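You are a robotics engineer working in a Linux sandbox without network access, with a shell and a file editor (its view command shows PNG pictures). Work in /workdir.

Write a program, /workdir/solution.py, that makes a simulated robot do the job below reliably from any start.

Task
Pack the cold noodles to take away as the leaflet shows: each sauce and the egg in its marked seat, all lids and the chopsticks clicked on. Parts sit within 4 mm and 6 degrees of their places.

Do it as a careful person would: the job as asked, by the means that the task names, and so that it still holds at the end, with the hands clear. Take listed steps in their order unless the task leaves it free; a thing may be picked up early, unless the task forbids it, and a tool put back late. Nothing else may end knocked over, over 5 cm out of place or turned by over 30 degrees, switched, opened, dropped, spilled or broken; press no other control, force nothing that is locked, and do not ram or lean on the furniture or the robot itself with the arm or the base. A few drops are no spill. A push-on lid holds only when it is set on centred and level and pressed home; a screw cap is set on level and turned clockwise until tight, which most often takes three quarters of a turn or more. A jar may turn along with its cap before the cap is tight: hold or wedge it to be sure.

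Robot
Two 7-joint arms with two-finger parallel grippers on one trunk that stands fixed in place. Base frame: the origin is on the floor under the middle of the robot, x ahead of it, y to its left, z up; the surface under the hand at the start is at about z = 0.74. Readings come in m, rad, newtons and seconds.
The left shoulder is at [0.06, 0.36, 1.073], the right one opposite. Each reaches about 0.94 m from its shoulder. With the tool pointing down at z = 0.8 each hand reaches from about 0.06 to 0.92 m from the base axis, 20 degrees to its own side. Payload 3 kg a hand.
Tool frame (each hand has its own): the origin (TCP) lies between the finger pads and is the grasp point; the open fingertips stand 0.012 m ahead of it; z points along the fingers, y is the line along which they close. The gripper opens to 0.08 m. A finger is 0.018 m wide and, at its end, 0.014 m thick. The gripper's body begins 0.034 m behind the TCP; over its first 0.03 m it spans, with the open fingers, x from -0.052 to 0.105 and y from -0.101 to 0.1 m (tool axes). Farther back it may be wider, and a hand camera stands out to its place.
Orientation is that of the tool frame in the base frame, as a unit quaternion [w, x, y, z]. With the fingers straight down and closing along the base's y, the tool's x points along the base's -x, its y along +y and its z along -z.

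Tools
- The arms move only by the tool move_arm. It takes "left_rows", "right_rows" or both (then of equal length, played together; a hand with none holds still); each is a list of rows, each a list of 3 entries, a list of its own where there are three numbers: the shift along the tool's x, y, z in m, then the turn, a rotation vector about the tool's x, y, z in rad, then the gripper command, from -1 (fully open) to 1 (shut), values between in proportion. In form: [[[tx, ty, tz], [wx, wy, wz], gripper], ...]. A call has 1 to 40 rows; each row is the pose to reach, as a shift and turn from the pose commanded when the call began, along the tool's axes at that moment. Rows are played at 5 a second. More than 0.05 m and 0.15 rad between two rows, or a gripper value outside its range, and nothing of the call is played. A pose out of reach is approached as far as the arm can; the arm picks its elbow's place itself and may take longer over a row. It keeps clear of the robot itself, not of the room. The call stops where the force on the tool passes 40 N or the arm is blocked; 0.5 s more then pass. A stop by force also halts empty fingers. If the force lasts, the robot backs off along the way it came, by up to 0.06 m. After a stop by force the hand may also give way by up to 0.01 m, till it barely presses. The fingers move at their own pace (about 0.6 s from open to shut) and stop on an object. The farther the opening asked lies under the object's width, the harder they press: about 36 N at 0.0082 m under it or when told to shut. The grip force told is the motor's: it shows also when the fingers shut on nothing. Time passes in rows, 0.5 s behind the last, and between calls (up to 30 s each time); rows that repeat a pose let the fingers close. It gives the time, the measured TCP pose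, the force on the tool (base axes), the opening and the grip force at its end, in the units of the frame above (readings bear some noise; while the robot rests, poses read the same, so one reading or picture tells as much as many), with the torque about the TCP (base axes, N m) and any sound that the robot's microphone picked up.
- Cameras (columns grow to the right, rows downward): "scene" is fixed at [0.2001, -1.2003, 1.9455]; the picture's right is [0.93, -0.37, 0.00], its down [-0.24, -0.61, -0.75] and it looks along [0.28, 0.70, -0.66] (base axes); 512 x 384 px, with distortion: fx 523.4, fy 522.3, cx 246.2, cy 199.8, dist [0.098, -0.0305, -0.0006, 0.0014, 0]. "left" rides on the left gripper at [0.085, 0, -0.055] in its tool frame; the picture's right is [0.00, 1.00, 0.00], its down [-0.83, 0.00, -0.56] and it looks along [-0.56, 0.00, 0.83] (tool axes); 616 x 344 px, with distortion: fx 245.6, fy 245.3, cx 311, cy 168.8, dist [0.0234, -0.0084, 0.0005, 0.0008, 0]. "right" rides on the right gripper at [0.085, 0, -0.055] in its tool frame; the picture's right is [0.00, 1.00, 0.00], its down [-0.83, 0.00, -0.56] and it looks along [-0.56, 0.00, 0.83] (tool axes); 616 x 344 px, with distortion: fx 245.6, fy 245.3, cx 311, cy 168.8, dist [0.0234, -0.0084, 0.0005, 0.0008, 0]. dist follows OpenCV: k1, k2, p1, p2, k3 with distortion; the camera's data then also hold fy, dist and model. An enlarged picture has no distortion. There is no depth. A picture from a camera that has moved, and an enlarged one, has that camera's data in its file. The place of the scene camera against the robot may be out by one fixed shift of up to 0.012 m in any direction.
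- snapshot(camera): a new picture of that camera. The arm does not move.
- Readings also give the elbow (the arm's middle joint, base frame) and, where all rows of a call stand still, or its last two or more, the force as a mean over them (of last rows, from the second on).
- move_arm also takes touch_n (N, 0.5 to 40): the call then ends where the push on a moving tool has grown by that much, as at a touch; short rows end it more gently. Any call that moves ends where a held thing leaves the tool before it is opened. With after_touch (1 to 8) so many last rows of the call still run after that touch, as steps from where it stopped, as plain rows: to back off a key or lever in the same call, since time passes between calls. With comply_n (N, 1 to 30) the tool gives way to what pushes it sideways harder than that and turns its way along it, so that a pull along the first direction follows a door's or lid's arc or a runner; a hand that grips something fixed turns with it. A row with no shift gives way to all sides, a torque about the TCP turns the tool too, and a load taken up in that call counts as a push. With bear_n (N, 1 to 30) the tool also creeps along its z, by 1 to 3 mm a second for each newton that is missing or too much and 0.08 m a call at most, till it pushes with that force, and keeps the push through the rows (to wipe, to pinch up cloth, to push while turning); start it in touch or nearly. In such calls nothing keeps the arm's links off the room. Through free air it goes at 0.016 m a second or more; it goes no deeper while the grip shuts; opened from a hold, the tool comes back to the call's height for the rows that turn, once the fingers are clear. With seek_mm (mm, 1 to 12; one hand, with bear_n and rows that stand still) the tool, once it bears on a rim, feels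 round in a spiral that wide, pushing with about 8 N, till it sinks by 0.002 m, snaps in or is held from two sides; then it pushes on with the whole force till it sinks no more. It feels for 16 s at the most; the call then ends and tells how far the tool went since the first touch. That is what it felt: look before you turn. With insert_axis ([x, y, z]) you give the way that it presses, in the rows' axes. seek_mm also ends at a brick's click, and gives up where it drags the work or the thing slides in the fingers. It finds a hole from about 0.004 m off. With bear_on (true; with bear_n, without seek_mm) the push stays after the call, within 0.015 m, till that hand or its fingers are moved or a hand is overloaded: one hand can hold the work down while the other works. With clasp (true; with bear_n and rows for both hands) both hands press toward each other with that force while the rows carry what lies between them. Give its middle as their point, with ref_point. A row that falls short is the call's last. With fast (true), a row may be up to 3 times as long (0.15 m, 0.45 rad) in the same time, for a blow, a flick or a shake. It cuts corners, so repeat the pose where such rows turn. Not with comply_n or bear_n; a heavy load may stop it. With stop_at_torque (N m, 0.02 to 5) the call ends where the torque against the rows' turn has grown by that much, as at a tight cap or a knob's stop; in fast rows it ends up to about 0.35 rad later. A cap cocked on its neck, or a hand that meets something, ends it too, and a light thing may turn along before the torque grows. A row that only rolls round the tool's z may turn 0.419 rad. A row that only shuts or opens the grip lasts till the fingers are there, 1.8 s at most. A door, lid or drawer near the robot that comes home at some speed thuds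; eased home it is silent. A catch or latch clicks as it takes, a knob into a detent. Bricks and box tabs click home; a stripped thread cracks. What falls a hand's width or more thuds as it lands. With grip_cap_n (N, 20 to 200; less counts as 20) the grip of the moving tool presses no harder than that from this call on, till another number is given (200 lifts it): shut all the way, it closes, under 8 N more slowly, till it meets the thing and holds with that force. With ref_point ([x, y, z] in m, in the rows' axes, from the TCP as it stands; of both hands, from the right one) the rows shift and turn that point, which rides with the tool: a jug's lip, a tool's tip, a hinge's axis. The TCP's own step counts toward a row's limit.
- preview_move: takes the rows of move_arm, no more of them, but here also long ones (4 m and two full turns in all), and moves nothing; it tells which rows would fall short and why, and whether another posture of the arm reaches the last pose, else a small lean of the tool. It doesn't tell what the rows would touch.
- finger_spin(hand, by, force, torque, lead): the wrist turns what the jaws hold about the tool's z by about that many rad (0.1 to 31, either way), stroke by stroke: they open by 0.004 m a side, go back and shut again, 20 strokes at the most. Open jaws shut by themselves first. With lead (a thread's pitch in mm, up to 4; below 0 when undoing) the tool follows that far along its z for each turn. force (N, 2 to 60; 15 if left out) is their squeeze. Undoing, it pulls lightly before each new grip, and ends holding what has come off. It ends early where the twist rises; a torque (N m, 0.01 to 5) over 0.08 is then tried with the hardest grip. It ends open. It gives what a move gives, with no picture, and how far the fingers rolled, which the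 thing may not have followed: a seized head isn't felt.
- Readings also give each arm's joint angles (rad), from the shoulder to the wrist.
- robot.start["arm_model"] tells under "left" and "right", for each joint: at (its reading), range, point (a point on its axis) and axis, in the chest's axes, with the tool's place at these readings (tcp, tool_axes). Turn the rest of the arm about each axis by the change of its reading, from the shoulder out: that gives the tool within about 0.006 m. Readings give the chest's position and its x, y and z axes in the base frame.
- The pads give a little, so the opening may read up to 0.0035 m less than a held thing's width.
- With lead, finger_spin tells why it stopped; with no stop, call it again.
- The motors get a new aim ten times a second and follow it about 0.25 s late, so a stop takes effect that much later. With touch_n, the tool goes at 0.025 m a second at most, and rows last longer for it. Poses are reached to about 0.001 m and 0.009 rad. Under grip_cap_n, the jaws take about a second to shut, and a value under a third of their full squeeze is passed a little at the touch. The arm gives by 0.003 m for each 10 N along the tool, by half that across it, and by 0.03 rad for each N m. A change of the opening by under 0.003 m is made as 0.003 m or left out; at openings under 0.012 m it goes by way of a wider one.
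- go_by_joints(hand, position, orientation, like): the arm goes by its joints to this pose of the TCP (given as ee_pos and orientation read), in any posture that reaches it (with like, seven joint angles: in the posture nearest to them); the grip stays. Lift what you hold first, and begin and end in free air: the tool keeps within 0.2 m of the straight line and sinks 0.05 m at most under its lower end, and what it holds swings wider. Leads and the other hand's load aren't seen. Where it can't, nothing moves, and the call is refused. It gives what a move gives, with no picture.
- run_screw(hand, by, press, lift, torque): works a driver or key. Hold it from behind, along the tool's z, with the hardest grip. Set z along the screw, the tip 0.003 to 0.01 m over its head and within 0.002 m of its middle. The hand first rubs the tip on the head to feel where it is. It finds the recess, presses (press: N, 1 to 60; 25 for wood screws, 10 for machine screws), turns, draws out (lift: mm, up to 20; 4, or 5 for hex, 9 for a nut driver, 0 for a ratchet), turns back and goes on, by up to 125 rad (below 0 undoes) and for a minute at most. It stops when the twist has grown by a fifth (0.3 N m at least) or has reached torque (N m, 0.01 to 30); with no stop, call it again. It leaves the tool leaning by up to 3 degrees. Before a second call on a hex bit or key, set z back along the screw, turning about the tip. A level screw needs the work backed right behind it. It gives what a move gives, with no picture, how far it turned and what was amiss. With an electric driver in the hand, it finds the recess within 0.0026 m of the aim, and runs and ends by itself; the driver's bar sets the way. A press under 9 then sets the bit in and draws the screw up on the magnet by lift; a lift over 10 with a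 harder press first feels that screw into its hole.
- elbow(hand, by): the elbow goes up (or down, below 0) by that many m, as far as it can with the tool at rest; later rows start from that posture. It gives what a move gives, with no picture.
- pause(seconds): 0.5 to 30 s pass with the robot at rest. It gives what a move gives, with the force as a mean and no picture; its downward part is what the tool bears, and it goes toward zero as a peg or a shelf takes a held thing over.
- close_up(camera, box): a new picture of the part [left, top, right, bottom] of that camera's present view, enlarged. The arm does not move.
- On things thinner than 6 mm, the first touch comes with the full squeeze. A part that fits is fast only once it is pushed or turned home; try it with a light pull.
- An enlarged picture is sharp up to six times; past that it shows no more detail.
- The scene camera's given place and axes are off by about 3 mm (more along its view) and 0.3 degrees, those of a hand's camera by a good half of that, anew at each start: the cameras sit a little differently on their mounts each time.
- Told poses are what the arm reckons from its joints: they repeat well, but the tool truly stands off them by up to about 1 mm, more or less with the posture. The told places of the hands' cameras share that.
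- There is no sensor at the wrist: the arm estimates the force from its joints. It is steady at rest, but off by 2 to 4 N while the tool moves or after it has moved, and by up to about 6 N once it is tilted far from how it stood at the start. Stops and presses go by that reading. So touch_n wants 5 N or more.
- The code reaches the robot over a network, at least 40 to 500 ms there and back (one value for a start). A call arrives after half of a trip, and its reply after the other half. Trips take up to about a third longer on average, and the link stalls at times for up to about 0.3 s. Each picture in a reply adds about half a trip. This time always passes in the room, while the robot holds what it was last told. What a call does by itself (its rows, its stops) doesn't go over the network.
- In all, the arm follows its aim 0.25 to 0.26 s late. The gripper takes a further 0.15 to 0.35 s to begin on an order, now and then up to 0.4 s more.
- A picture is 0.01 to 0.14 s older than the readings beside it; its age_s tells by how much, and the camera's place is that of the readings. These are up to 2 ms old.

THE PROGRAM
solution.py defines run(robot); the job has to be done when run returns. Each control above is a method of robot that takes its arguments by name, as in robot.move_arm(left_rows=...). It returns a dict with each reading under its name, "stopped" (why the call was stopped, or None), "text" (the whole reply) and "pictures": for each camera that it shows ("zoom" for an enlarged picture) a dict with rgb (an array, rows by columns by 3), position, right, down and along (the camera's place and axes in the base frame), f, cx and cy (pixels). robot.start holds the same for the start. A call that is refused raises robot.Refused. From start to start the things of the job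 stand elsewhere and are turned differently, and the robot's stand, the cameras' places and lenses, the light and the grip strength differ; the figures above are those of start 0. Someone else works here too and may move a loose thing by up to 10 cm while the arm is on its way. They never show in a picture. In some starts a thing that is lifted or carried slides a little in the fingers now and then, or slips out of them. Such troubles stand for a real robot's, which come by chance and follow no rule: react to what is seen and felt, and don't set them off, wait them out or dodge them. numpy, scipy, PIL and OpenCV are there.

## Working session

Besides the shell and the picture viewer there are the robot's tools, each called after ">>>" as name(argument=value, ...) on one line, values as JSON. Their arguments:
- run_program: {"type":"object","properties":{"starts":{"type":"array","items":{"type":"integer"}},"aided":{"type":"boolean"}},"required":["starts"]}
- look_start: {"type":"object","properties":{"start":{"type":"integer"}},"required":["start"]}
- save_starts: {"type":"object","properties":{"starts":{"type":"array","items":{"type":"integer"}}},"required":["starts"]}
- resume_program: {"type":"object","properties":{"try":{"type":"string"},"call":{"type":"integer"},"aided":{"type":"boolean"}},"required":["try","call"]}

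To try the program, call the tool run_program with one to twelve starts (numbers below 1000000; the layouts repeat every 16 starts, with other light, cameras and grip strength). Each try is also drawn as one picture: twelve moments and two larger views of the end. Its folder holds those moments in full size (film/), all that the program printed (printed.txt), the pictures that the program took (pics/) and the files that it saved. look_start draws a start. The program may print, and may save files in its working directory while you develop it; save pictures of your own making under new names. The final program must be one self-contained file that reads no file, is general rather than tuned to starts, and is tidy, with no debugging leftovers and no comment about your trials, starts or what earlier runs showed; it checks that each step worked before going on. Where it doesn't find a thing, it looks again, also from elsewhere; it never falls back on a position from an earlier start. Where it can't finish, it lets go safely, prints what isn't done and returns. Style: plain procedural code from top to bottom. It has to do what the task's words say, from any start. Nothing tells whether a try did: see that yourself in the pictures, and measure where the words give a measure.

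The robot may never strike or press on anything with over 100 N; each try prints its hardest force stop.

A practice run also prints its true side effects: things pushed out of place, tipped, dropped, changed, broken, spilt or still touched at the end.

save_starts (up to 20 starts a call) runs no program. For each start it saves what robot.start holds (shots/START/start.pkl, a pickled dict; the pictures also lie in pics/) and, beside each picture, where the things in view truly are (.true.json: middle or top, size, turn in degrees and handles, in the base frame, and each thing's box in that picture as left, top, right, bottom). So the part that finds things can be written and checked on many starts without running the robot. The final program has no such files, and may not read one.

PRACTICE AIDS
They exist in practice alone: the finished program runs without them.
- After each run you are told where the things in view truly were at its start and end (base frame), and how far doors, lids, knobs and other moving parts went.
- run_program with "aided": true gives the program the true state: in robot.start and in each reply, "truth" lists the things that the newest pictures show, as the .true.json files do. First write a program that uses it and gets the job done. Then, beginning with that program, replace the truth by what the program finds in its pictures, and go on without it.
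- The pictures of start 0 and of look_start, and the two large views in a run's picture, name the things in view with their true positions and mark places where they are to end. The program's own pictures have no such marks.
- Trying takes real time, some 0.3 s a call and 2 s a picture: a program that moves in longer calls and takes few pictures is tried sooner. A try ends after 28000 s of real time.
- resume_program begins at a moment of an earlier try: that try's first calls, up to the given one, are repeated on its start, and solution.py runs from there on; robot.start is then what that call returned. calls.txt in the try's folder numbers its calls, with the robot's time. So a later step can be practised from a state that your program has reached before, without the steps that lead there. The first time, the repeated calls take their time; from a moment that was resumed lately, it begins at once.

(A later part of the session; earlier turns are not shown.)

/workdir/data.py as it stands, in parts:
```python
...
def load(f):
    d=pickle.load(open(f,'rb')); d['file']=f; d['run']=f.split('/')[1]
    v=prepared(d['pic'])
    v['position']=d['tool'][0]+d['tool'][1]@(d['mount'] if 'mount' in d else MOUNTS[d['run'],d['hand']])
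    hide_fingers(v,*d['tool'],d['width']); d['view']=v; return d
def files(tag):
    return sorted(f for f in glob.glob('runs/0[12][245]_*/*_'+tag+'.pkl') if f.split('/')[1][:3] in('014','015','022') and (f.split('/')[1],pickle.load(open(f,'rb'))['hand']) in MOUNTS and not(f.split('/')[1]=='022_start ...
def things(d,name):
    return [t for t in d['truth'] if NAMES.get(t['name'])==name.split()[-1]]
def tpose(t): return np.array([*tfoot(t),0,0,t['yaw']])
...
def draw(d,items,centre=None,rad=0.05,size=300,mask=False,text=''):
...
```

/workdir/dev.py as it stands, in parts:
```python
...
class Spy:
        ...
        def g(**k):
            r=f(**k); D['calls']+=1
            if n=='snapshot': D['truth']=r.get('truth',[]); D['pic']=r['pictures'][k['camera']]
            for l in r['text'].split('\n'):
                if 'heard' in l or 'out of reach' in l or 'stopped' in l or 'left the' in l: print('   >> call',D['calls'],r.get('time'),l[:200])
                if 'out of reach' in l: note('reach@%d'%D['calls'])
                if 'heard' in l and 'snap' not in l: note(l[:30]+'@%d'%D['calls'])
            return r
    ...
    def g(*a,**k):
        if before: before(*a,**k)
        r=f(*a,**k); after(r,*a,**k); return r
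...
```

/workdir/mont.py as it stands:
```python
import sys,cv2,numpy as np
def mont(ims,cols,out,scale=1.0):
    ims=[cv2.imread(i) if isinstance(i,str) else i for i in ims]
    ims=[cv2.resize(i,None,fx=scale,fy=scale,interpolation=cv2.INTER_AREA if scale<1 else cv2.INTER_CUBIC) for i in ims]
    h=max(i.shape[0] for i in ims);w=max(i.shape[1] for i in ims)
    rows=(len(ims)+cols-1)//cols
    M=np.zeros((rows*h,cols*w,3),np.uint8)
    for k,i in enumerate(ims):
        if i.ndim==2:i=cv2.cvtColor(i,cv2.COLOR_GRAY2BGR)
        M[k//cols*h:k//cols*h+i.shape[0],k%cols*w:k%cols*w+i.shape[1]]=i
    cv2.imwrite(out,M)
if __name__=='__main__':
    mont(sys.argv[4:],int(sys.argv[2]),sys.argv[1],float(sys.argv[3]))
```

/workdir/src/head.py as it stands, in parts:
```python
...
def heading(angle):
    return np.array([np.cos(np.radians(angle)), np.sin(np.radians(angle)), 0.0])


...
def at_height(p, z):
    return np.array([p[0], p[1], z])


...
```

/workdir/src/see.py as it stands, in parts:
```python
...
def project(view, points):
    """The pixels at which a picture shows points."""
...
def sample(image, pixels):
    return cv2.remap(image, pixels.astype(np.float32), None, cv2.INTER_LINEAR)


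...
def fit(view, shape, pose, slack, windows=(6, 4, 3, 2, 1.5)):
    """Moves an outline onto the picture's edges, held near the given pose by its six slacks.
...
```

```bash
cd /workdir; cat > g4.py <<'E'
from data import *
ims=[]
def prof(v,P,n,span=0.004):
    s=np.arange(-span,span+1e-9,0.0001)
    px=project(v,P[:,None]+s[None,:,None]*n); ok=sample(v['free'],px).min(1)>.99
    if ok.sum()<3: return None
    I=sample(v['image'],px)[ok].mean(0); g=np.linalg.norm(I[2:]-I[:-2],axis=1); return s[1:-1][g.argmax()]*1e3
for tag in ('hover_pack','held_pack','prepress_pack','pressed_pack'):
  for f in files(tag):
    d=load(f); T=things(d,'chopsticks')
    if not T or T[0]['tilt']>0: continue
    t=T[0]; c=np.array(t['centre']); v=d['view']; sh,p=fit(v,'chopsticks',tpose(t),(.002,.002,0,0,0,1)); a=heading(p[5]); b=heading(p[5]+90); top=at_height(p,c[2]+0.005)
    r=[]
    for s in (1,-1):
        r.append(prof(v,top+s*0.01*b+np.linspace(-.06,.06,40)[:,None]*a,s*b,0.0025))
    for L in (0.095,0.065):
      for s in (1,-1):
        r.append(prof(v,top+s*L*a+np.linspace(-.006,.006,10)[:,None]*b,s*a,0.006))
    print(f[5:],t['size'],['-' if x is None else round(x,1) for x in r],'dist %.3f'%(v['position'][2]-c[2]),'camalong %.3f'%((v['position']-c)@a))
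    if len(ims)<8 and f.split('/')[1] in('022_start19','022_start9','015_start4'): ims.append(draw(d,[('chopsticks',tpose(t),(0,255,0))]))
mont(ims,3,'v/a.png',0.85)
E
python g4.py
```

```text
014_start3/036_hover_pack.pkl [0.19, 0.02, 0.01] [np.float64(-0.3), np.float64(-0.3), '-', np.float64(-0.5), '-', np.float64(0.1)] dist 0.143 camalong -0.018
015_start1/037_hover_pack.pkl [0.19, 0.02, 0.01] [np.float64(-0.3), np.float64(-0.2), '-', np.float64(-0.4), '-', np.float64(-0.2)] dist 0.146 camalong -0.026
015_start1/039_hover_pack.pkl [0.19, 0.02, 0.01] [np.float64(-0.2), np.float64(-0.3), '-', np.float64(-0.6), '-', np.float64(-0.1)] dist 0.146 camalong -0.026
015_start12/038_hover_pack.pkl [0.19, 0.02, 0.01] [np.float64(-0.2), np.float64(-0.2), np.float64(-0.3), '-', np.float64(0.2), '-'] dist 0.144 camalong 0.026
015_start2/039_hover_pack.pkl [0.19, 0.02, 0.01] [np.float64(-0.2), np.float64(-0.1), '-', np.float64(-0.6), '-', np.float64(-0.2)] dist 0.140 camalong -0.019
015_start4/039_hover_pack.pkl [0.19, 0.02, 0.01] [np.float64(-0.2), np.float64(-0.3), '-', np.float64(-0.3), '-', np.float64(0.1)] dist 0.138 camalong -0.019
015_start8/037_hover_pack.pkl [0.19, 0.02, 0.01] [np.float64(-0.2), np.float64(-0.2), '-', np.float64(-0.3), '-', np.float64(-0.2)] dist 0.145 camalong -0.028
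022_start19/046_hover_pack.pkl [0.19, 0.02, 0.01] [np.float64(-0.1), np.float64(-0.0), '-', '-', np.float64(-0.4), np.float64(-0.6)] dist 0.145 camalong 0.014
022_start7/047_hover_pack.pkl [0.19, 0.02, 0.01] [np.float64(-0.1), np.float64(-0.3), '-', np.float64(-0.8), np.float64(-1.0), np.float64(-0.6)] dist 0.147 camalong 0.023
022_start9/046_hover_pack.pkl [0.19, 0.02, 0.01] [np.float64(-0.1), np.float64(-0.2), np.float64(-0.6), '-', np.float64(-0.4), np.float64(-0.1)] dist 0.152 camalong -0.014
014_start3/037_held_pack.pkl [0.19, 0.02, 0.01] [np.float64(-0.9), np.float64(-0.2), '-', np.float64(-0.8), '-', np.float64(0.1)] dist 0.093 camalong -0.019
015_start1/038_held_pack.pkl [0.19, 0.02, 0.01] [np.float64(0.1), np.float64(-1.2), '-', np.float64(-0.8), '-', np.float64(-0.5)] dist 0.226 camalong 0.015
015_start1/040_held_pack.pkl [0.19, 0.02, 0.01] [np.float64(-0.3), np.float64(-0.7), '-', np.float64(-1.0), '-', np.float64(0.1)] dist 0.097 camalong -0.026
015_start12/039_held_pack.pkl [0.19, 0.02, 0.01] [np.float64(-0.9), np.float64(-0.3), np.float64(-0.6), '-', np.float64(0.2), '-'] dist 0.095 camalong 0.026
015_start2/040_held_pack.pkl [0.19, 0.02, 0.01] [np.float64(-0.8), np.float64(-0.3), '-', np.float64(-1.0), '-', np.float64(-0.3)] dist 0.091 camalong -0.019
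015_start4/040_held_pack.pkl [0.19, 0.02, 0.01] [np.float64(-0.8), np.float64(-0.3), '-', np.float64(-0.9), '-', np.float64(0.0)] dist 0.089 camalong -0.019
015_start8/038_held_pack.pkl [0.19, 0.02, 0.01] [np.float64(-0.6), np.float64(-0.3), '-', np.float64(-0.8), '-', np.float64(-0.1)] dist 0.095 camalong -0.028
022_start19/048_held_pack.pkl [0.19, 0.02, 0.01] [np.float64(-0.9), np.float64(-0.2), '-', '-', '-', '-'] dist 0.096 camalong 0.013
022_start7/049_held_pack.pkl [0.19, 0.02, 0.01] [np.float64(-1.7), np.float64(-0.3), '-', '-', '-', '-'] dist 0.098 camalong 0.023
022_start9/048_held_pack.pkl [0.19, 0.02, 0.01] [np.float64(-0.8), np.float64(-0.3), '-', '-', '-', '-'] dist 0.102 camalong -0.014
022_start19/050_prepress_pack.pkl [0.19, 0.02, 0.01] [np.float64(-1.3), np.float64(0.7), np.float64(-3.0), np.float64(-0.9), np.float64(-1.6), np.float64(0.4)] dist 0.110 camalong -0.001
022_start7/051_prepress_pack.pkl [0.19, 0.02, 0.01] [np.float64(-1.3), np.float64(-0.2), np.float64(-1.0), np.float64(-2.6), np.float64(0.2), np.float64(-1.3)] dist 0.126 camalong -0.002
014_start3/039_pressed_pack.pkl [0.19, 0.02, 0.01] [np.float64(-1.1), np.float64(0.4), np.float64(-1.0), np.float64(-3.0), np.float64(0.6), np.float64(-1.6)] dist 0.124 camalong 0.001
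015_start1/043_pressed_pack.pkl [0.19, 0.02, 0.01] [np.float64(-1.0), np.float64(-0.0), np.float64(-1.0), np.float64(-3.1), np.float64(0.7), np.float64(-1.8)] dist 0.115 camalong 0.001
015_start12/042_pressed_pack.pkl [0.19, 0.02, 0.01] [np.float64(-1.0), np.float64(-1.2), np.float64(-1.0), np.float64(-2.5), np.float64(-0.2), np.float64(-0.8)] dist 0.114 camalong -0.000
015_start2/043_pressed_pack.pkl [0.19, 0.02, 0.01] [np.float64(-1.3), np.float64(1.0), np.float64(-2.0), np.float64(-2.2), np.float64(-0.4), np.float64(-0.7)] dist 0.114 camalong 0.000
015_start4/043_pressed_pack.pkl [0.19, 0.02, 0.01] [np.float64(-1.1), np.float64(0.8), np.float64(-2.9), np.float64(-0.9), np.float64(-1.4), np.float64(0.5)] dist 0.112 camalong 0.001
015_start8/041_pressed_pack.pkl [0.19, 0.02, 0.01] [np.float64(-1.1), np.float64(0.2), np.float64(-2.1), np.float64(-1.0), np.float64(-0.9), np.float64(0.2)] dist 0.115 camalong 0.001
022_start19/051_pressed_pack.pkl [0.19, 0.02, 0.01] [np.float64(-1.2), np.float64(-0.4), np.float64(-1.9), np.float64(-1.5), np.float64(-0.8), np.float64(-0.3)] dist 0.109 camalong -0.000
022_start7/052_pressed_pack.pkl [0.19, 0.02, 0.01] [np.float64(-1.1), np.float64(-0.3), np.float64(-2.9), np.float64(-1.6), np.float64(-1.9), np.float64(0.0)] dist 0.116 camalong -0.002
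022_start9/051_pressed_pack.pkl [0.19, 0.02, 0.01] [np.float64(-0.4), np.float64(-1.2), np.float64(-1.9), np.float64(-0.9), np.float64(-1.2), np.float64(0.1)] dist 0.112 camalong -0.000
```

View /workdir/v/a.png

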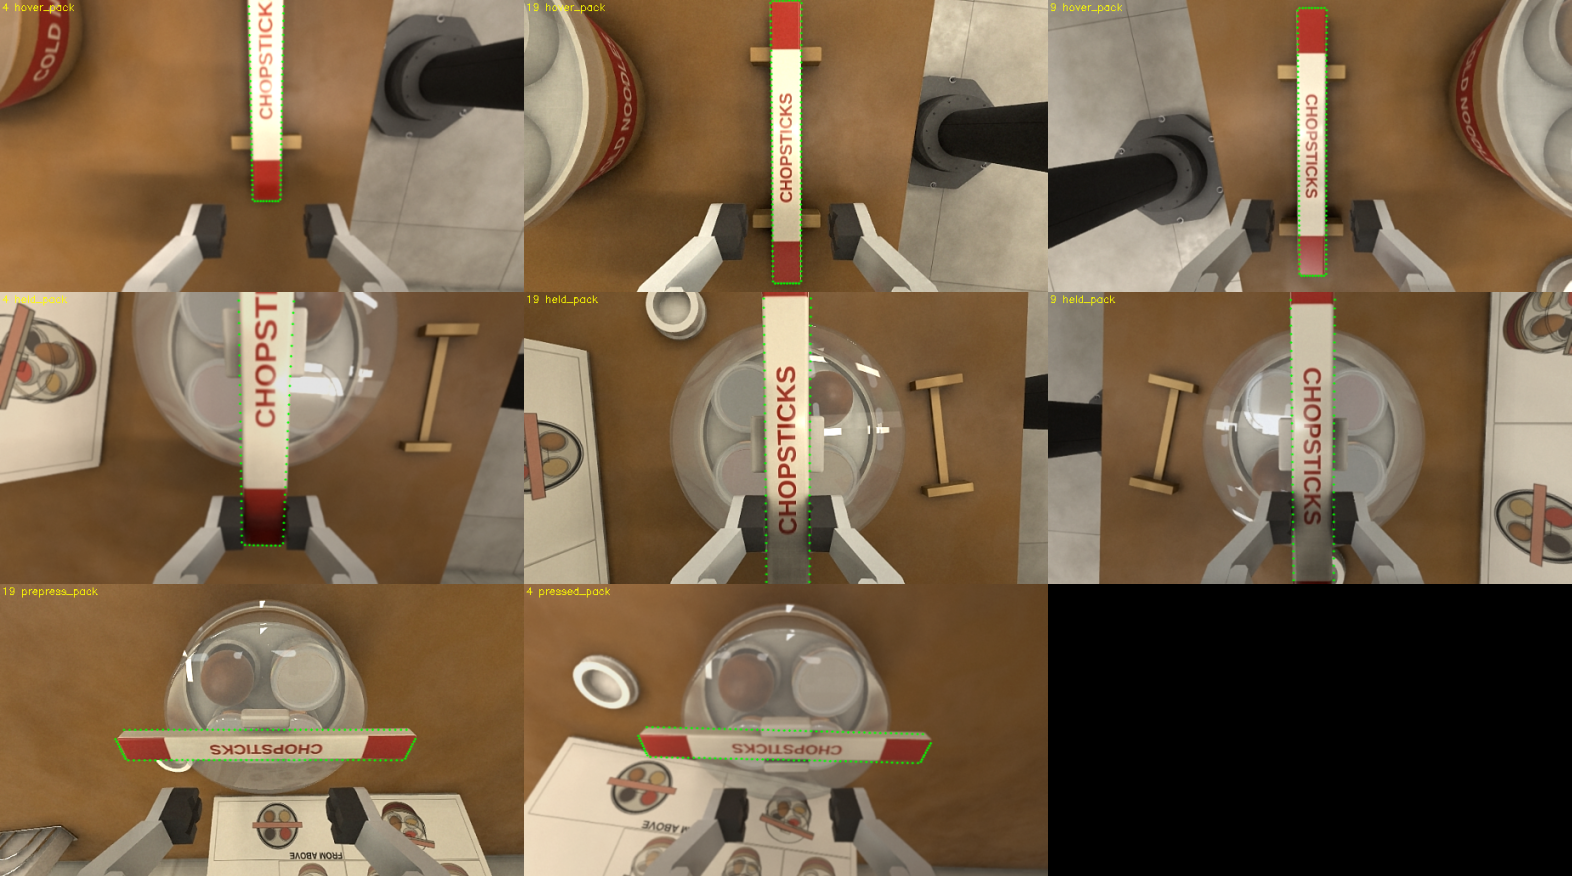

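```bash
cd /workdir && ls && wc -l src/*.py dev.py && cat build.sh && cat src/head.py src/see.py
```

```text
base.py
build.sh
dat2.py
data.py
dev.py
e1.py
e2.py
e3.py
e4.py
e5.py
e6.py
e7.py
e8.py
explore1.py
f1.py
f2.py
f3.py
g1.py
g2.py
g3.py
g4.py
m1.py
m2.py
m3.py
meas.py
mont.py
old
pics
runs
shots
solution.py
src
start0
t1.py
t2.py
t3.py
t_phys.py
t_plan.py
v
  156 src/find.py
  130 src/head.py
  218 src/job.py
  111 src/motion.py
  107 src/plan.py
  185 src/see.py
   83 dev.py
  990 total
#!/bin/bash
# usage: build.sh [extra files appended]
cd /workdir; cat src/head.py src/see.py src/find.py src/motion.py src/plan.py src/job.py "$@" > solution.py; python -m pyflakes solution.py 2>/dev/null; python -c "import solution"; wc -l solution.py
"""Packs the cold noodles as the leaflet shows: insert, sauce cups, their lids, egg, dome, chopsticks.

Every part is found by its outline in the hand cameras. Before a part is set down, it and its place
are measured in one picture. Lids and chopsticks count as on only once they were heard to snap.
"""
import cv2
import numpy as np
from scipy.spatial.transform import Rotation

TABLE = 0.74
UP = np.array([0.0, 0.0, 1.0])
SHOULDER = {'left': np.array([0.06, 0.36, 1.073]), 'right': np.array([0.06, -0.36, 1.073])}
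OWN_SIDE = {'left': 1, 'right': -1}
OTHER = {'left': 'right', 'right': 'left'}

# The parts in the leaflet's order, each with the thing by which its place is measured.
STEPS = {'insert': 'bowl', 'chilli': 'insert', 'vinegar': 'insert', 'sesame': 'insert',
         'chilli lid': 'chilli', 'vinegar lid': 'vinegar', 'sesame lid': 'sesame',
         'egg': 'insert', 'dome': 'bowl', 'chopsticks': 'bowl'}
SAUCES = ('chilli', 'vinegar', 'sesame')
SUPPORTS = {'egg': 'stand', 'chopsticks': 'rest'}
SEAT_ANGLE = {'vinegar': 45, 'chilli': 135, 'sesame': 225, 'egg': 315}
SEAT_CIRCLE = 0.042     # from the insert's middle to a seat's
CLIP_OFFSET = 0.0152    # from the dome's middle to a clip's
DOME_ROOF = 0.058
EGG_WAIST = 0.0235      # from the egg's foot to where it is widest

# Radius and height of each kind of thing; the long ones are a row of such cylinders.
SIZE = {'bowl': (0.076, 0.062), 'insert': (0.072, 0.016), 'cup': (0.0235, 0.030), 'lid': (0.0262, 0.009),
        'egg': (0.021, 0.054), 'dome': (0.080, 0.070), 'chopsticks': (0.012, 0.010),
        'stand': (0.030, 0.015), 'rest': (0.026, 0.012)}
HALF_LENGTH = {'chopsticks': 0.085, 'rest': 0.05}
# How high over the table a part's foot is once it is set in its place.
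PLACE_HEIGHT = {'insert': 0.052, 'cup': 0.056, 'lid': 0.0815, 'egg': 0.056, 'dome': 0.057, 'chopsticks': 0.124}
# Finger openings: to come down round a part, to hold it, and to let it go.
OPENINGS = {'insert': (0.058, 0.038, 0.054), 'cup': (0.064, 0.040, 0.052), 'lid': (0.068, 0.046, 0.057),
            'egg': (0.058, 0.037, 0.048), 'dome': (0.052, 0.023, 0.045), 'chopsticks': (0.038, 0.012, 0.030)}
# How far a held part is kept to the side while the camera looks past it at its place.
STEP_ASIDE = {'insert': 0.08, 'cup': 0.055, 'lid': 0.055, 'egg': 0.055, 'dome': 0, 'chopsticks': 0}
# The kinds that snap on: how high over their foot they are pressed, and with what opening.
PRESSES = {'lid': (0.009, 0), 'dome': (DOME_ROOF, 0.045), 'chopsticks': (0.010, 0.04)}
# The kinds whose turn matters, with the turn after which their outline repeats.
PERIOD = {'insert': 90, 'dome': 180, 'chopsticks': 180}

state = {}    # the robot, its last readings and what each hand was last told
world = {}    # name -> pose: the middle of the foot (3), the tilt as a level rotation vector (2), the yaw; in degrees
packed = []   # the parts that are in their places


class Trouble(Exception):
    """The job cannot be finished."""


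# ---------------------------------------------------------------- geometry

def kind_of(name):
    return 'cup' if name in SAUCES else name.split()[-1]


def heading(angle):
    return np.array([np.cos(np.radians(angle)), np.sin(np.radians(angle)), 0.0])


def wrap(angle, period=360):
    return (angle + period / 2) % period - period / 2


def at_height(p, z):
    return np.array([p[0], p[1], z])


def apart(a, b):
    return np.hypot(a[0] - b[0], a[1] - b[1])


def level(foot, yaw=0):
    return np.array([*foot, 0, 0, yaw])


def tilted(pose):
    return Rotation.from_rotvec([*pose[3:5], 0], degrees=True)


def turned(pose):
    return tilted(pose) * Rotation.from_euler('z', pose[5], degrees=True)


def frame(yaw, lean):
    """The tool's axes. It leans about the line along which the fingers close; a positive lean raises the camera."""
    return Rotation.from_euler('ZY', [yaw, 180 + lean], degrees=True).as_matrix()


def ride(pose, before, after):
    """The pose of a thing that rides with a tool from one (place, axes) to another."""
    change = after[1] @ before[1].T
    turn = Rotation.from_matrix(change) * turned(pose)
    axis = turn.apply(UP)
    tilt = np.cross(UP, axis) / (np.hypot(*axis[:2]) + 1e-12) * np.degrees(np.arccos(np.clip(axis[2], -1, 1)))
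    x, y, _ = (Rotation.from_rotvec(-tilt, degrees=True) * turn).apply([1, 0, 0])
    return np.array([*(after[0] + change @ (pose[:3] - before[0])), *tilt[:2], np.degrees(np.arctan2(y, x))])


def cylinders(name):
    """A known thing as upright cylinders: rows of x, y, radius, top."""
    pose, kind = world[name], kind_of(name)
    radius, height = SIZE[kind]
    if kind == 'egg':
        middles = pose[:3] + tilted(pose).apply([radius * UP, (height - radius) * UP])
        return [(x, y, radius, z + radius) for x, y, z in middles]
    along = np.linspace(-1, 1, 9) * HALF_LENGTH[kind] if kind in HALF_LENGTH else [0]
    return [(x, y, radius, z) for x, y, z in pose[:3] + turned(pose).apply([(x, 0, height) for x in along])]


def obstacles(*skip):
    return np.array([row for name in world if name not in skip for row in cylinders(name)]).reshape(-1, 4)


def in_bowl(pose):
    return pose[2] > TABLE + 0.035


def place_of(name):
    """The pose in which a part is to be set down."""
    kind, base, yaw = kind_of(name), world[STEPS[name]], world[name][5]
    foot = at_height(base, TABLE + PLACE_HEIGHT[kind])
    if name in SEAT_ANGLE:
        foot += SEAT_CIRCLE * heading(base[5] + SEAT_ANGLE[name])
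    if kind in ('dome', 'chopsticks'):
        yaw += wrap(world['insert' if kind == 'dome' else 'dome'][5] - yaw, 180)
    return level(foot, yaw)


# ---------------------------------------------------------------- outlines in pictures
# An outline is a thing's sharp edges as rows of: point (3); the way the edge runs, anticlockwise as seen (3);
# whether the inside is brighter (1), darker (-1) or either (0); and whether the edge shows on the side
# toward the camera (1), on the far side (-1) or on both (0).

def circle(radius, height, sign, side=0, middle=(0, 0, 0)):
    angles = np.linspace(0, 360, int(24 + 900 * radius), endpoint=False)
    return np.array([(*(middle + radius * heading(a) + height * UP), *heading(a + 90), sign, side) for a in angles])


def edges(corners, sign, side=0):
    rows = []
    for a, b in zip(np.array(corners[:-1]), np.array(corners[1:])):
        length = np.linalg.norm(b - a)
        for t in np.linspace(0.0015, length - 0.0015, int(5 + 250 * length)):
            rows.append((*(a + t * (b - a) / length), *((b - a) / length), sign, side))
    return np.array(rows)


def block(length, width, bottom, top, sign, aside=0):
    corners = np.array([(1, -1), (1, 1), (-1, 1), (-1, -1), (1, -1)]) * [length / 2, width / 2] + [0, aside]
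    return np.vstack([edges([(*corner, z) for corner in corners], sign, side) for z, side in ((bottom, 1), (top, -1))])


PAD_BORDER = [[(0.009, 0.0498, 0.0094), (0.009, 0.0492, -0.005)], [(0.0075, 0.0487, -0.005), (-0.0083, 0.0485, -0.005)]]
OUTLINES = {
    'bowl': np.vstack([circle(0.076, 0.062, 1), circle(0.073, 0.062, -1)]),
    'insert': np.vstack([circle(0.072, 0.004, 1)]
                        + [circle(radius, 0.016, sign, 0, SEAT_CIRCLE * heading(angle))
                           for angle in SEAT_ANGLE.values() for radius, sign in ((0.025, 1), (0.022, -1))]),
    'cup': np.vstack([circle(0.0213, 0.0235, 0, -1), circle(0.0216, 0.029, 0, 1), circle(0.0236, 0.0295, 1),
                      circle(0.019, 0, 1, 1)]),
    'sauce': circle(0.0216, 0.024, 0),
    'lid': np.vstack([circle(0.0243, 0.0062, 1), circle(0.0263, 0.0073, 1, -1), circle(0.0264, 0, 1, 1)]),
    'disc': circle(0.0255, 0.007, 1),
    'dome': np.vstack([circle(0.072, 0.0565, 1), circle(0.080, 0.006, 1), circle(0.0738, 0.006, -1)]
                      + [block(0.0318, 0.0076, 0.069, 0.070, 1, side * CLIP_OFFSET) for side in (-1, 1)]),
    'chopsticks': block(0.19, 0.0197, 0.001, 0.009, 0),
    'pads': np.vstack([edges([(x, side * y, z) for x, y, z in line[::-side]], -1)
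                       for side in (-1, 1) for line in PAD_BORDER]),
}


def egg_rim(eye):
    """The egg's outline from a point in its own frame: a blunt and a pointed half of an ellipsoid."""
    rows = []
    angles = np.radians(np.arange(0, 360, 7))[:, None]
    for half, side in ((EGG_WAIST, -1), (0.0295, 1)):
        radii = np.array([0.0202, 0.0202, half])
        sight = (eye - EGG_WAIST * UP) / radii
        first = np.cross(sight, [1.0, 0.1, 0.01])
        first, second = (v / np.linalg.norm(v) for v in (first, np.cross(sight, first)))
        spread = np.sqrt(max(0.0, 1 - 1 / (sight @ sight)))
        units = sight / (sight @ sight) + spread * (np.cos(angles) * first + np.sin(angles) * second)
        courses = np.cos(angles) * second - np.sin(angles) * first
        rim = np.c_[units * radii + EGG_WAIST * UP, courses * radii / half, np.tile([1, 0], (len(angles), 1))]
        rows.append(rim[units[:, 2] * side > 0])
    return np.vstack(rows)


def outline_seen(view, shape, pose):
    eye = turned(pose).inv().apply(view['position'] - pose[:3])
    if shape == 'egg':
        return egg_rim(eye)
    rows = OUTLINES[shape]
    return rows[(np.cross(rows[:, 3:6], UP) * (eye - rows[:, :3])).sum(axis=1) * rows[:, 7] >= 0]


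def project(view, points):
    """The pixels at which a picture shows points."""
    d = points - view['position']
    depth = np.maximum(d @ view['along'], 0.005)
    x, y = d @ view['right'] / depth, d @ view['down'] / depth
    k1, k2, p1, p2, k3 = view['dist']
    r2 = np.minimum(x * x + y * y, 2.5)
    scale = 1 + r2 * (k1 + r2 * (k2 + r2 * k3))
    return np.stack([view['f'] * (x * scale + 2 * p1 * x * y + p2 * (r2 + 2 * x * x)) + view['cx'],
                     view['fy'] * (y * scale + 2 * p2 * x * y + p1 * (r2 + 2 * y * y)) + view['cy']], axis=-1)


def sample(image, pixels):
    return cv2.remap(image, pixels.astype(np.float32), None, cv2.INTER_LINEAR)


def hide(view, points):
    """Takes what the points' hull covers out of the free part of a view."""
    hull = cv2.convexHull(np.clip(project(view, points), -2000, 2000).round().astype(np.int32))
    cv2.fillConvexPoly(view['free'], hull, 0)
    cv2.polylines(view['free'], [hull], True, 0, 5)


def prepared(picture):
    """A picture with its smoothed image, its grain, its usual colour and the mask of its free part."""
    image = cv2.GaussianBlur(picture['rgb'].astype(np.float32), (0, 0), 0.8)
    free = np.zeros(image.shape[:2], np.float32)
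    free[3:-3, 3:-3] = 1
    grain = max(0.5, float(np.median(np.linalg.norm(np.diff(image, axis=1), axis=2))))
    return {'dist': (0,) * 5, 'fy': picture['f'], **picture, 'image': image, 'free': free, 'grain': grain,
            'usual': np.median(image[:len(image) * 2 // 3], axis=(0, 1))}


def in_view(view, shape, pose):
    """The share of an outline that lies in the free part of a view."""
    points = pose[:3] + turned(pose).apply(outline_seen(view, shape, pose)[:, :3])
    return sample(view['free'], project(view, points)[:, None]).mean()


def fit(view, shape, pose, slack, windows=(6, 4, 3, 2, 1.5)):
    """Moves an outline onto the picture's edges, held near the given pose by its six slacks.
    Returns the share of the outline that then lies on an edge, and the pose."""
    start, pose, slack = np.array(pose, float), np.array(pose, float), np.array(slack, float)
    for window in windows:
        outline = outline_seen(view, shape, pose)
        points = pose[:3] + turned(pose).apply(outline[:, :3])
        pixels = project(view, points)
        normals = (project(view, points + 1e-4 * turned(pose).apply(outline[:, 3:6])) - pixels)[:, ::-1] * [-1, 1]
        normals /= np.linalg.norm(normals, axis=1)[:, None] + 1e-12
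        seen = sample(view['free'], pixels[:, None])[:, 0] > 0.99

        steps = np.arange(-window - 1, window + 1.1, 0.5)
        profile = sample(view['image'], pixels[:, None] + steps[:, None] * normals[:, None])
        fall = profile[:, :-2] - profile[:, 2:]
        signed = outline[:, 6:7] * (fall @ ([2, -2, 0] if shape == 'egg' else [0.3, 0.6, 0.75]))
        strength = np.where(outline[:, 6:7] == 0, np.linalg.norm(fall, axis=2), signed) / view['grain']
        before, here, after = strength[:, :-2], strength[:, 1:-1], strength[:, 2:]
        merit = np.sqrt(np.maximum(here, 0)) * np.exp(-0.5 * (steps[2:-2] / window) ** 2)
        merit *= (here >= before) & (here > after) & (here > 2.5)
        best = np.arange(len(points)), merit.argmax(axis=1)
        before, here, after = before[best], here[best], after[best]
        offset = steps[2:-2][best[1]] + 0.25 * (after - before) / np.maximum(2 * here - before - after, 1e-6)
        trust = seen * (merit[best] > 0) * np.clip(here / 8, 0, 1)

        nudged = [project(view, near[:3] + turned(near).apply(outline[:, :3])) for near in pose + np.diag(slack) / 100]
        slopes = 100 * ((np.array(nudged) - pixels) * normals).sum(axis=2).T
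        drift = (pose - start) / np.maximum(slack, 1e-9)
        step = np.zeros(6)
        for spread in (window / 2, window / 3, window / 4):
            weight = 0.3 * trust / (1 + ((offset - slopes @ step) / spread) ** 2) ** 2
            step = np.linalg.solve(slopes.T @ (weight[:, None] * slopes) + np.eye(6),
                                   slopes.T @ (weight * offset) - drift)
        pose += step * slack
    on_edge = (trust > 0.4) & (np.abs(offset - slopes @ step) < 0.8)
    return on_edge.sum() / max(seen.sum(), 0.4 * len(seen)), pose


def from_above(view, middle, half, cell):
    """The picture and its free part, drawn on a level grid of 2 * half + 1 cells round a point."""
    xs, ys = (middle[k] + cell * np.arange(-half[k], half[k] + 1) for k in (0, 1))
    pixels = project(view, np.stack(np.meshgrid(xs, ys, [middle[2]], indexing='ij'), axis=-1)[:, :, 0])
    return sample(view['image'], pixels), cv2.erode(sample(view['free'], pixels), np.ones((3, 3)))


def peaks(score, count, radius):
    score, found = score.copy(), []
    for _ in range(count):
        i, j = np.unravel_index(score.argmax(), score.shape)
        found.append((i, j))
        cv2.circle(score, (int(j), int(i)), int(radius), -9, -1)
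    return found


def search(view, shape, middle, span, yaws, count=1):
    """Slides a level outline over the view, up to span (x, y) from the middle. Returns the best poses."""
    cell = np.clip((view['position'][2] - middle[2]) / 200, 0.0008, 0.002)
    border = int(np.hypot(*OUTLINES[shape][:, :2].T).max() / cell) + 2
    half = (np.array(span) / cell).astype(int)
    outlines = [outline_seen(view, shape, level(middle, yaw))[::2] for yaw in yaws]
    score, seen = np.zeros((2, len(yaws), *(2 * half + 1)), np.float32)
    for height in np.unique(OUTLINES[shape][:, 2]):
        plan, shown = from_above(view, middle + height * UP, half + border, cell)
        gx, gy = (cv2.Sobel(plan, cv2.CV_32F, *order) / (8 * view['grain']) for order in ((0, 1), (1, 0)))
        xx, xy, yy = (cv2.GaussianBlur(g.sum(axis=2), (0, 0), 0.7) for g in (gx * gx, gx * gy, gy * gy))
        cosine, sine = shown * (xx - yy) / (xx + yy + 6), shown * 2 * xy / (xx + yy + 6)
        for k, yaw in enumerate(yaws):
            for row in outlines[k][outlines[k][:, 2] == height]:
                i, j = border + np.round((row[0] * heading(yaw) + row[1] * heading(yaw + 90))[:2] / cell).astype(int)
                part = np.s_[i:i + score.shape[1], j:j + score.shape[2]]
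                twice = 2 * (np.radians(yaw) + np.arctan2(row[4], row[3]))
                score[k] -= np.float32(np.cos(twice)) * cosine[part] + np.float32(np.sin(twice)) * sine[part]
                seen[k] += shown[part]
    score /= np.maximum(seen, 0.6 * len(outlines[0]))
    return [level(middle + cell * np.array([i - half[0], j - half[1], 0]), yaws[score[:, i, j].argmax()])
            for i, j in peaks(score.max(axis=0), count, 0.015 / cell)]
```

```bash
cd /workdir && cat src/find.py src/motion.py
```

```text
# ---------------------------------------------------------------- finding the parts
# A tint is a colour against the table's: how much redder, bluer and brighter it is.

TINTS = {'table': (0, 0, 0), 'chilli': (0.85, 0.2, -0.2), 'vinegar': (-0.12, 0.35, -0.27), 'sesame': (-0.04, -0.05, 0.22),
         'egg': (0.17, -0.08, -0.05), 'pale': (-0.22, 0.4, 0.17)}
SEAT_TINTS = {'chilli': (0.4, 0.34, -0.05), 'vinegar': (-0.18, 0.4, -0.18), 'sesame': (-0.08, 0, 0.12),
              'egg': (-0.25, 0.42, 0.22)}
# Large things come first, so that no piece of one is taken for a small thing.
SEARCH_ORDER = ('bowl', 'insert', 'dome', 'chopsticks', 'egg', *SAUCES, *(sauce + ' lid' for sauce in SAUCES))
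# Where the left hand goes to look over the table, and its lean; mirrored for the right hand.
VIEWPOINTS = ((0.61, 0.04, 1.08, -3), (0.70, 0.2, 1.05, 0), (0.58, 0.2, 1.0, 0))
WORK_AREA = np.array([0.765, 0, TABLE]), (0.225, 0.45)


def tint(view, rgb):
    logs = np.log((rgb + 3) / (view['usual'] + 3))
    return logs @ np.array([[1, 0, 0], [-1, -1, 0.4], [0, 1, 0]], np.float32)


def tint_at(view, middle, radius):
    """The tint of a level patch; not a number where it is hidden."""
    pixels = project(view, np.array([[middle + radius * k * heading(a) for a in range(0, 360, 30)] for k in (0.5, 1)]))
    shown = sample(view['free'], pixels) > 0.99
    return tint(view, np.median(sample(view['image'], pixels)[shown], axis=0)) if shown.mean() > 0.4 else np.nan


def has_its_colour(view, name, pose):
    height, radius = {'cup': (0.024, 0.015), 'lid': (0.007, 0.018), 'egg': (0.028, 0.012), 'dome': (0.056, 0.05),
                      'chopsticks': (0.01, 0.008), 'insert': (0.004, 0.012), 'bowl': (0.062, 0.0745)}[kind_of(name)]
    seen = tint_at(view, pose[:3] + tilted(pose).apply(height * UP), radius)
    nearest = min(TINTS, key=lambda colour: np.linalg.norm(seen - np.array(TINTS[colour])))
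    return nearest == (name if name in TINTS else 'pale')


def by_seat_colours(view, pose):
    """The insert's pose, turned so that the coloured seats lie where they are seen; None where they don't show."""
    def mismatch(turn):
        return sum(np.linalg.norm(tint_at(view, pose[:3] + 0.004 * UP + SEAT_CIRCLE * heading(pose[5] + turn + angle),
                                          0.011) - np.array(SEAT_TINTS[seat])) for seat, angle in SEAT_ANGLE.items())
    best, second = sorted((0, 90, 180, 270), key=mismatch)[:2]
    return level(pose[:3], pose[5] + best) if mismatch(best) < 0.7 * mismatch(second) else None


def egg_fit(view, middle, standing_height):
    """The best fit of an egg that stands or lies near the line of sight to a point."""
    def on_sight(z):
        return middle + (view['position'] - middle) * (z - middle[2]) / (view['position'][2] - middle[2])
    foot = on_sight(standing_height + 0.026) - 0.026 * UP
    fits = [fit(view, 'egg', level(foot + [x, y, 0]), (0.004, 0.004, 0.002, 0, 0, 0), (9, 6, 4, 2, 1.5))
            for x in (-0.006, 0, 0.006) for y in (-0.006, 0, 0.006)]
    if apart(foot, world.get('stand', foot)) > 0.015 and standing_height < TABLE + 0.03:
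        for yaw in range(0, 360, 30):
            pose = np.array([0, 0, 0, *(102 * heading(yaw + 90)[:2]), yaw])
            pose[:3] = on_sight(TABLE + 0.0195) - tilted(pose).apply(0.026 * UP)
            fits.append(fit(view, 'egg', pose, (0.004, 0.004, 0.001, 5, 5, 0), (9, 6, 4, 2, 1.5)))
    return max(fits, key=lambda result: result[0])


def egg_blobs(view):
    """The egg-sized patches that are somewhat redder than the table round them."""
    cell, middle = 0.002, WORK_AREA[0] + 0.028 * UP
    half = (np.array(WORK_AREA[1]) / cell).astype(int)
    plan, shown = from_above(view, middle, half, cell)
    red, blue, _ = np.moveaxis(tint(view, plan), 2, 0)
    brown = shown * np.clip(red, 0, 0.2) * (red < 0.4) * (blue < 0.08)
    score = cv2.GaussianBlur(brown, (0, 0), 0.009 / cell) - cv2.GaussianBlur(brown, (0, 0), 0.025 / cell)
    return [middle + cell * np.array([i - half[0], j - half[1], 0])
            for i, j in peaks(score, 4, 0.03 / cell) if score[i, j] > 0.06]


def candidates(view, kind):
    """Fits at the most likely places of the whole work area, as (share, pose), for things in full view."""
    shape = {'cup': 'sauce', 'lid': 'disc'}.get(kind, kind)
    if kind == 'egg':
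        fits = [egg_fit(view, middle, TABLE + 0.004) for middle in egg_blobs(view)]
    else:
        yaws = np.arange(0, PERIOD[kind], 4 if kind == 'chopsticks' else 6) if kind in PERIOD else [0]
        rise = 0.008 * (kind == 'chopsticks')
        fits = [fit(view, shape, pose, (0.004, 0.004, rise, 0, 0, 3 * (kind in PERIOD)))
                for pose in search(view, shape, WORK_AREA[0] + rise * UP, WORK_AREA[1], yaws, 4 if shape == kind else 20)]
    return [(share, pose) for share, pose in fits if in_view(view, shape, pose) > 0.85]


def find(views, name):
    """Where the views show a thing on the table, or None."""
    kind = kind_of(name)
    others = obstacles(name, *(packed if name == 'bowl' else [SUPPORTS.get(name)]))
    for view in views:
        if kind not in view:
            view[kind] = candidates(view, kind)
    for share, pose, view in sorted(((*result, view) for view in views for result in view[kind]),
                                    key=lambda result: -result[0]):
        taken = (np.hypot(*(others[:, :2] - pose[:2]).T) < others[:, 2]).any()
        if share > (0.25 if name in ('dome', 'egg') else 0.5) and not taken and (name == 'bowl' or has_its_colour(view, name, pose)):
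            pose = by_seat_colours(view, pose) if name == 'insert' else pose
            if pose is not None:
                return pose
    return None


def locate(view, name, span=0.012):
    """The pose of a thing near the place where it is thought to be, or None."""
    kind, guess = kind_of(name), world[name]
    if kind == 'egg':
        share, pose = egg_fit(view, guess[:3] + tilted(guess).apply(0.026 * UP), max(guess[2], TABLE + 0.002))
        return pose if share > 0.4 else None
    shape = 'sauce' if kind == 'cup' and in_bowl(guess) else kind
    turn = 0 if kind not in PERIOD else 0.5 if name in packed else 2
    yaws = guess[5] + (np.arange(-8, 9, 2) if turn == 2 else np.zeros(1))
    tilt = 2 * (kind == 'chopsticks')
    share, pose = fit(view, shape, search(view, shape, guess[:3], (span, span), yaws)[0],
                      (0.003, 0.003, 0.002, tilt, tilt, turn))
    if pose[2] < TABLE + 0.002:
        pose[2] = TABLE
    return pose if share > (0.6 if name == 'insert' and name not in packed else 0.2) else None


def in_fingers(view, hand, name):
    """The pose of a held part, which may have slid down or swung about the line between the pads."""
    kind, p, (yaw, lean) = kind_of(name), tool_pose(hand)[0], attitude(hand)
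    tilt, turn = (2, 2) if kind in PERIOD else (0.3, 0)
    fits = [(0.25, world[name])]
    for drop in (0, 0.003, 0.006, 0.009):
        for swing in (0, -7, 7, -14, 14) if kind in PERIOD else [0]:
            guess = ride(world[name], (p, frame(yaw, lean)), (p - drop * UP, frame(yaw, lean + swing)))
            share, pose = fit(view, kind, guess, (0.002, 0.002, 0.002, tilt, tilt, turn))
            fits.append((share - 0.1 * (swing != 0) - 15 * np.linalg.norm(pose[:3] - world[name][:3]), pose))
    return max(fits, key=lambda result: result[0])[1]


def hide_fingers(view, p, axes, opening):
    for side in (-1, 1):
        for half_width, corners in ((0.01, ((-0.001, 0.013), (0.015, 0.013), (-0.001, -0.012), (0.018, -0.008))),
                                    (0.011, ((0.002, -0.008), (0.018, -0.008), (0.034, -0.03), (0.034, -0.045),
                                             (0.002, -0.045)))):
            points = [(x, side * (opening / 2 + y), z) for x in (-half_width, half_width) for y, z in corners]
            hide(view, p + np.array(points) @ axes.T)


def hide_part(view, name):
    height = SIZE[kind_of(name)][1]
    hide(view, np.array([(x, y, z) + radius * heading(a) for x, y, radius, top in cylinders(name)
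                         for z in (top - height, top) for a in range(0, 360, 20)]))


def camera_error(picture, p, axes):
    """How far a hand's camera sits from its told place, in tool axes, by the border of the wide open pads; or None."""
    view = prepared(picture)
    view['position'] = axes.T @ (picture['position'] - p)
    for way in ('right', 'down', 'along'):
        view[way] = axes.T @ picture[way]
    share, pose = max((fit(view, 'pads', level(0.004 * (np.array(corner) - 1)), (0.003, 0.003, 0.003, 0, 0, 0),
                           (8, 6, 4, 2, 1.5)) for corner in np.ndindex(3, 3, 3)), key=lambda result: result[0])
    return -pose[:3] if share > 0.6 else None


# ---------------------------------------------------------------- moving the arms

def tool_pose(hand):
    w, x, y, z = state['reading'][hand + '_orientation']
    return np.array(state['reading'][hand + '_ee_pos']), Rotation.from_quat([x, y, z, w]).as_matrix()


def attitude(hand):
    """The tool's yaw and lean. The yaw runs on past half a turn, as the wrist does."""
    axes, joints = tool_pose(hand)[1], state['reading'][hand + '_joint angles']
    rough = OWN_SIDE[hand] * np.degrees(joints[6] - joints[0] - joints[2])
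    yaw = rough + wrap(np.degrees(np.arctan2(-axes[0, 1], axes[1, 1])) - rough)
    return np.array([yaw, np.degrees(np.arcsin(axes[2, 0]))])


def reach_left(hand, p, yaw, lean):
    """What the arm has to spare at a pose: stretch (m), wrist roll and wrist bend (degrees)."""
    axes = frame(yaw, lean)
    out = at_height(p - SHOULDER[hand], 0)
    out /= np.linalg.norm(out)
    front = out
    for _ in range(3):
        span = p - 0.207 * axes[:, 2] - 0.088 * front - SHOULDER[hand]
        length = np.linalg.norm(span)
        elbow = np.arccos(min(1.0, (length ** 2 + 0.3928 ** 2 - 0.3266 ** 2) / (2 * length * 0.3928)))
        pitch = np.arcsin(span[2] / length) - elbow - 0.211
        forearm = np.cos(pitch) * at_height(span, 0) / np.linalg.norm(span[:2]) + np.sin(pitch) * UP
        front = forearm - (forearm @ axes[:, 2]) * axes[:, 2]
        bend = np.degrees(np.arcsin(min(1.0, np.linalg.norm(front))))
        front /= np.linalg.norm(front)
    plain = yaw - np.degrees(np.arctan2(out[1], out[0]))
    extra = wrap(np.degrees(np.arctan2(-front @ axes[:, 1], -front @ axes[:, 0])) - plain)
    roll = OWN_SIDE[hand] * (plain + extra)
    return 0.7194 - length, min(122 - roll, 214 + roll), bend if abs(extra) < 70 else 0.0


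def pulled_in(hand, p, yaw, lean, spare=0.005):
    """A point, moved toward the shoulder where the arm would have too little stretch to spare."""
    inward = at_height(SHOULDER[hand] - p, 0)
    return p + max(0.0, spare - reach_left(hand, p, yaw, lean)[0]) * inward / np.linalg.norm(inward)


def play(hand, poses, **options):
    """Sends poses (place, axes) as one call. Returns whether it ran to its end."""
    p, axes = tool_pose(hand)
    grip = float(np.clip(1 - state['opening'][hand] / 0.04, -1, 1))
    rows = [[(axes.T @ (q - p)).tolist(), Rotation.from_matrix(axes.T @ turn).as_rotvec().tolist(), grip]
            for q, turn in poses]
    reply = state['reading'] = state['robot'].move_arm(**{hand + '_rows': rows}, **options)
    state['snapped'] |= 'heard: snap' in reply['text']
    if state['held']:
        world[state['held']] = ride(world[state['held']], (p, axes), tool_pose(hand))
    return not reply['stopped']


def move(hand, p, yaw, lean, speed=0.18, detour=False, **options):
    """A straight, eased move; with detour it bends to stay in reach. Returns whether the tool got there."""
    start, was = tool_pose(hand)[0], attitude(hand)
    turn = [yaw, lean] - was
    count = int(np.ceil(max(np.linalg.norm(p - start) / speed * 5, np.linalg.norm(turn) / 5.6))) + 1
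    ramp = np.minimum(np.minimum(np.arange(count) + 1, count - np.arange(count)), 2)
    poses = []
    for t in np.cumsum(ramp) / ramp.sum():
        q, angles = start + t * (p - start), was + t * turn
        if detour:
            q = pulled_in(hand, q, *angles, min(0.015, 0.2 * t, 0.2 * (1 - t)))
        poses.append((q, frame(*angles)))
    played = all(play(hand, poses[first:first + 25], **options) for first in range(0, count, 25))
    return played and np.linalg.norm(tool_pose(hand)[0] - p) < 0.01


def shift(hand, rise, speed=0.06, **options):
    """Straight up or down from the pose last commanded."""
    p, axes = tool_pose(hand)
    count = int(np.ceil(abs(rise) / speed * 5))
    return play(hand, [(p + rise * (k + 1) / count * UP, axes) for k in range(count)], **options)


def travel(hand, p, yaw, lean, height=0.95, speed=0.18):
    """Up to a height that is clear of things, across, and down to a pose. Returns whether the tool got there."""
    here = tool_pose(hand)[0]
    stops = [(at_height(here, height), *attitude(hand))] if here[2] < height - 0.003 else []
    stops.append((at_height(p, max(height, p[2])), yaw, lean))
    across = all(move(hand, pulled_in(hand, *stop), *stop[1:], speed, detour=True) for stop in stops)
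    return across and (p[2] >= height or move(hand, p, yaw, lean, speed))


def set_fingers(hand, opening):
    state['opening'][hand] = opening
    if not play(hand, [tool_pose(hand)] * 4):
        play(hand, [tool_pose(hand)] * 4)


def holds(hand):
    reading = state['reading']
    return reading[hand + '_finger_force'] > 3 and reading[hand + '_grip_width'] > state['opening'][hand] + 0.001


def park(hand):
    side = OWN_SIDE[hand]
    spot = np.array([0.5, 0.47 * side, 1.02])
    if np.linalg.norm(tool_pose(hand)[0] - spot) > 0.02:
        travel(hand, spot, side * np.clip(side * attitude(hand)[0], -185, 120), 0)


def use(hand, opening):
    """Gives a hand the room to work, and the opening that it takes on its next move."""
    park(OTHER[hand])
    state['hand'], state['opening'][hand] = hand, opening
```

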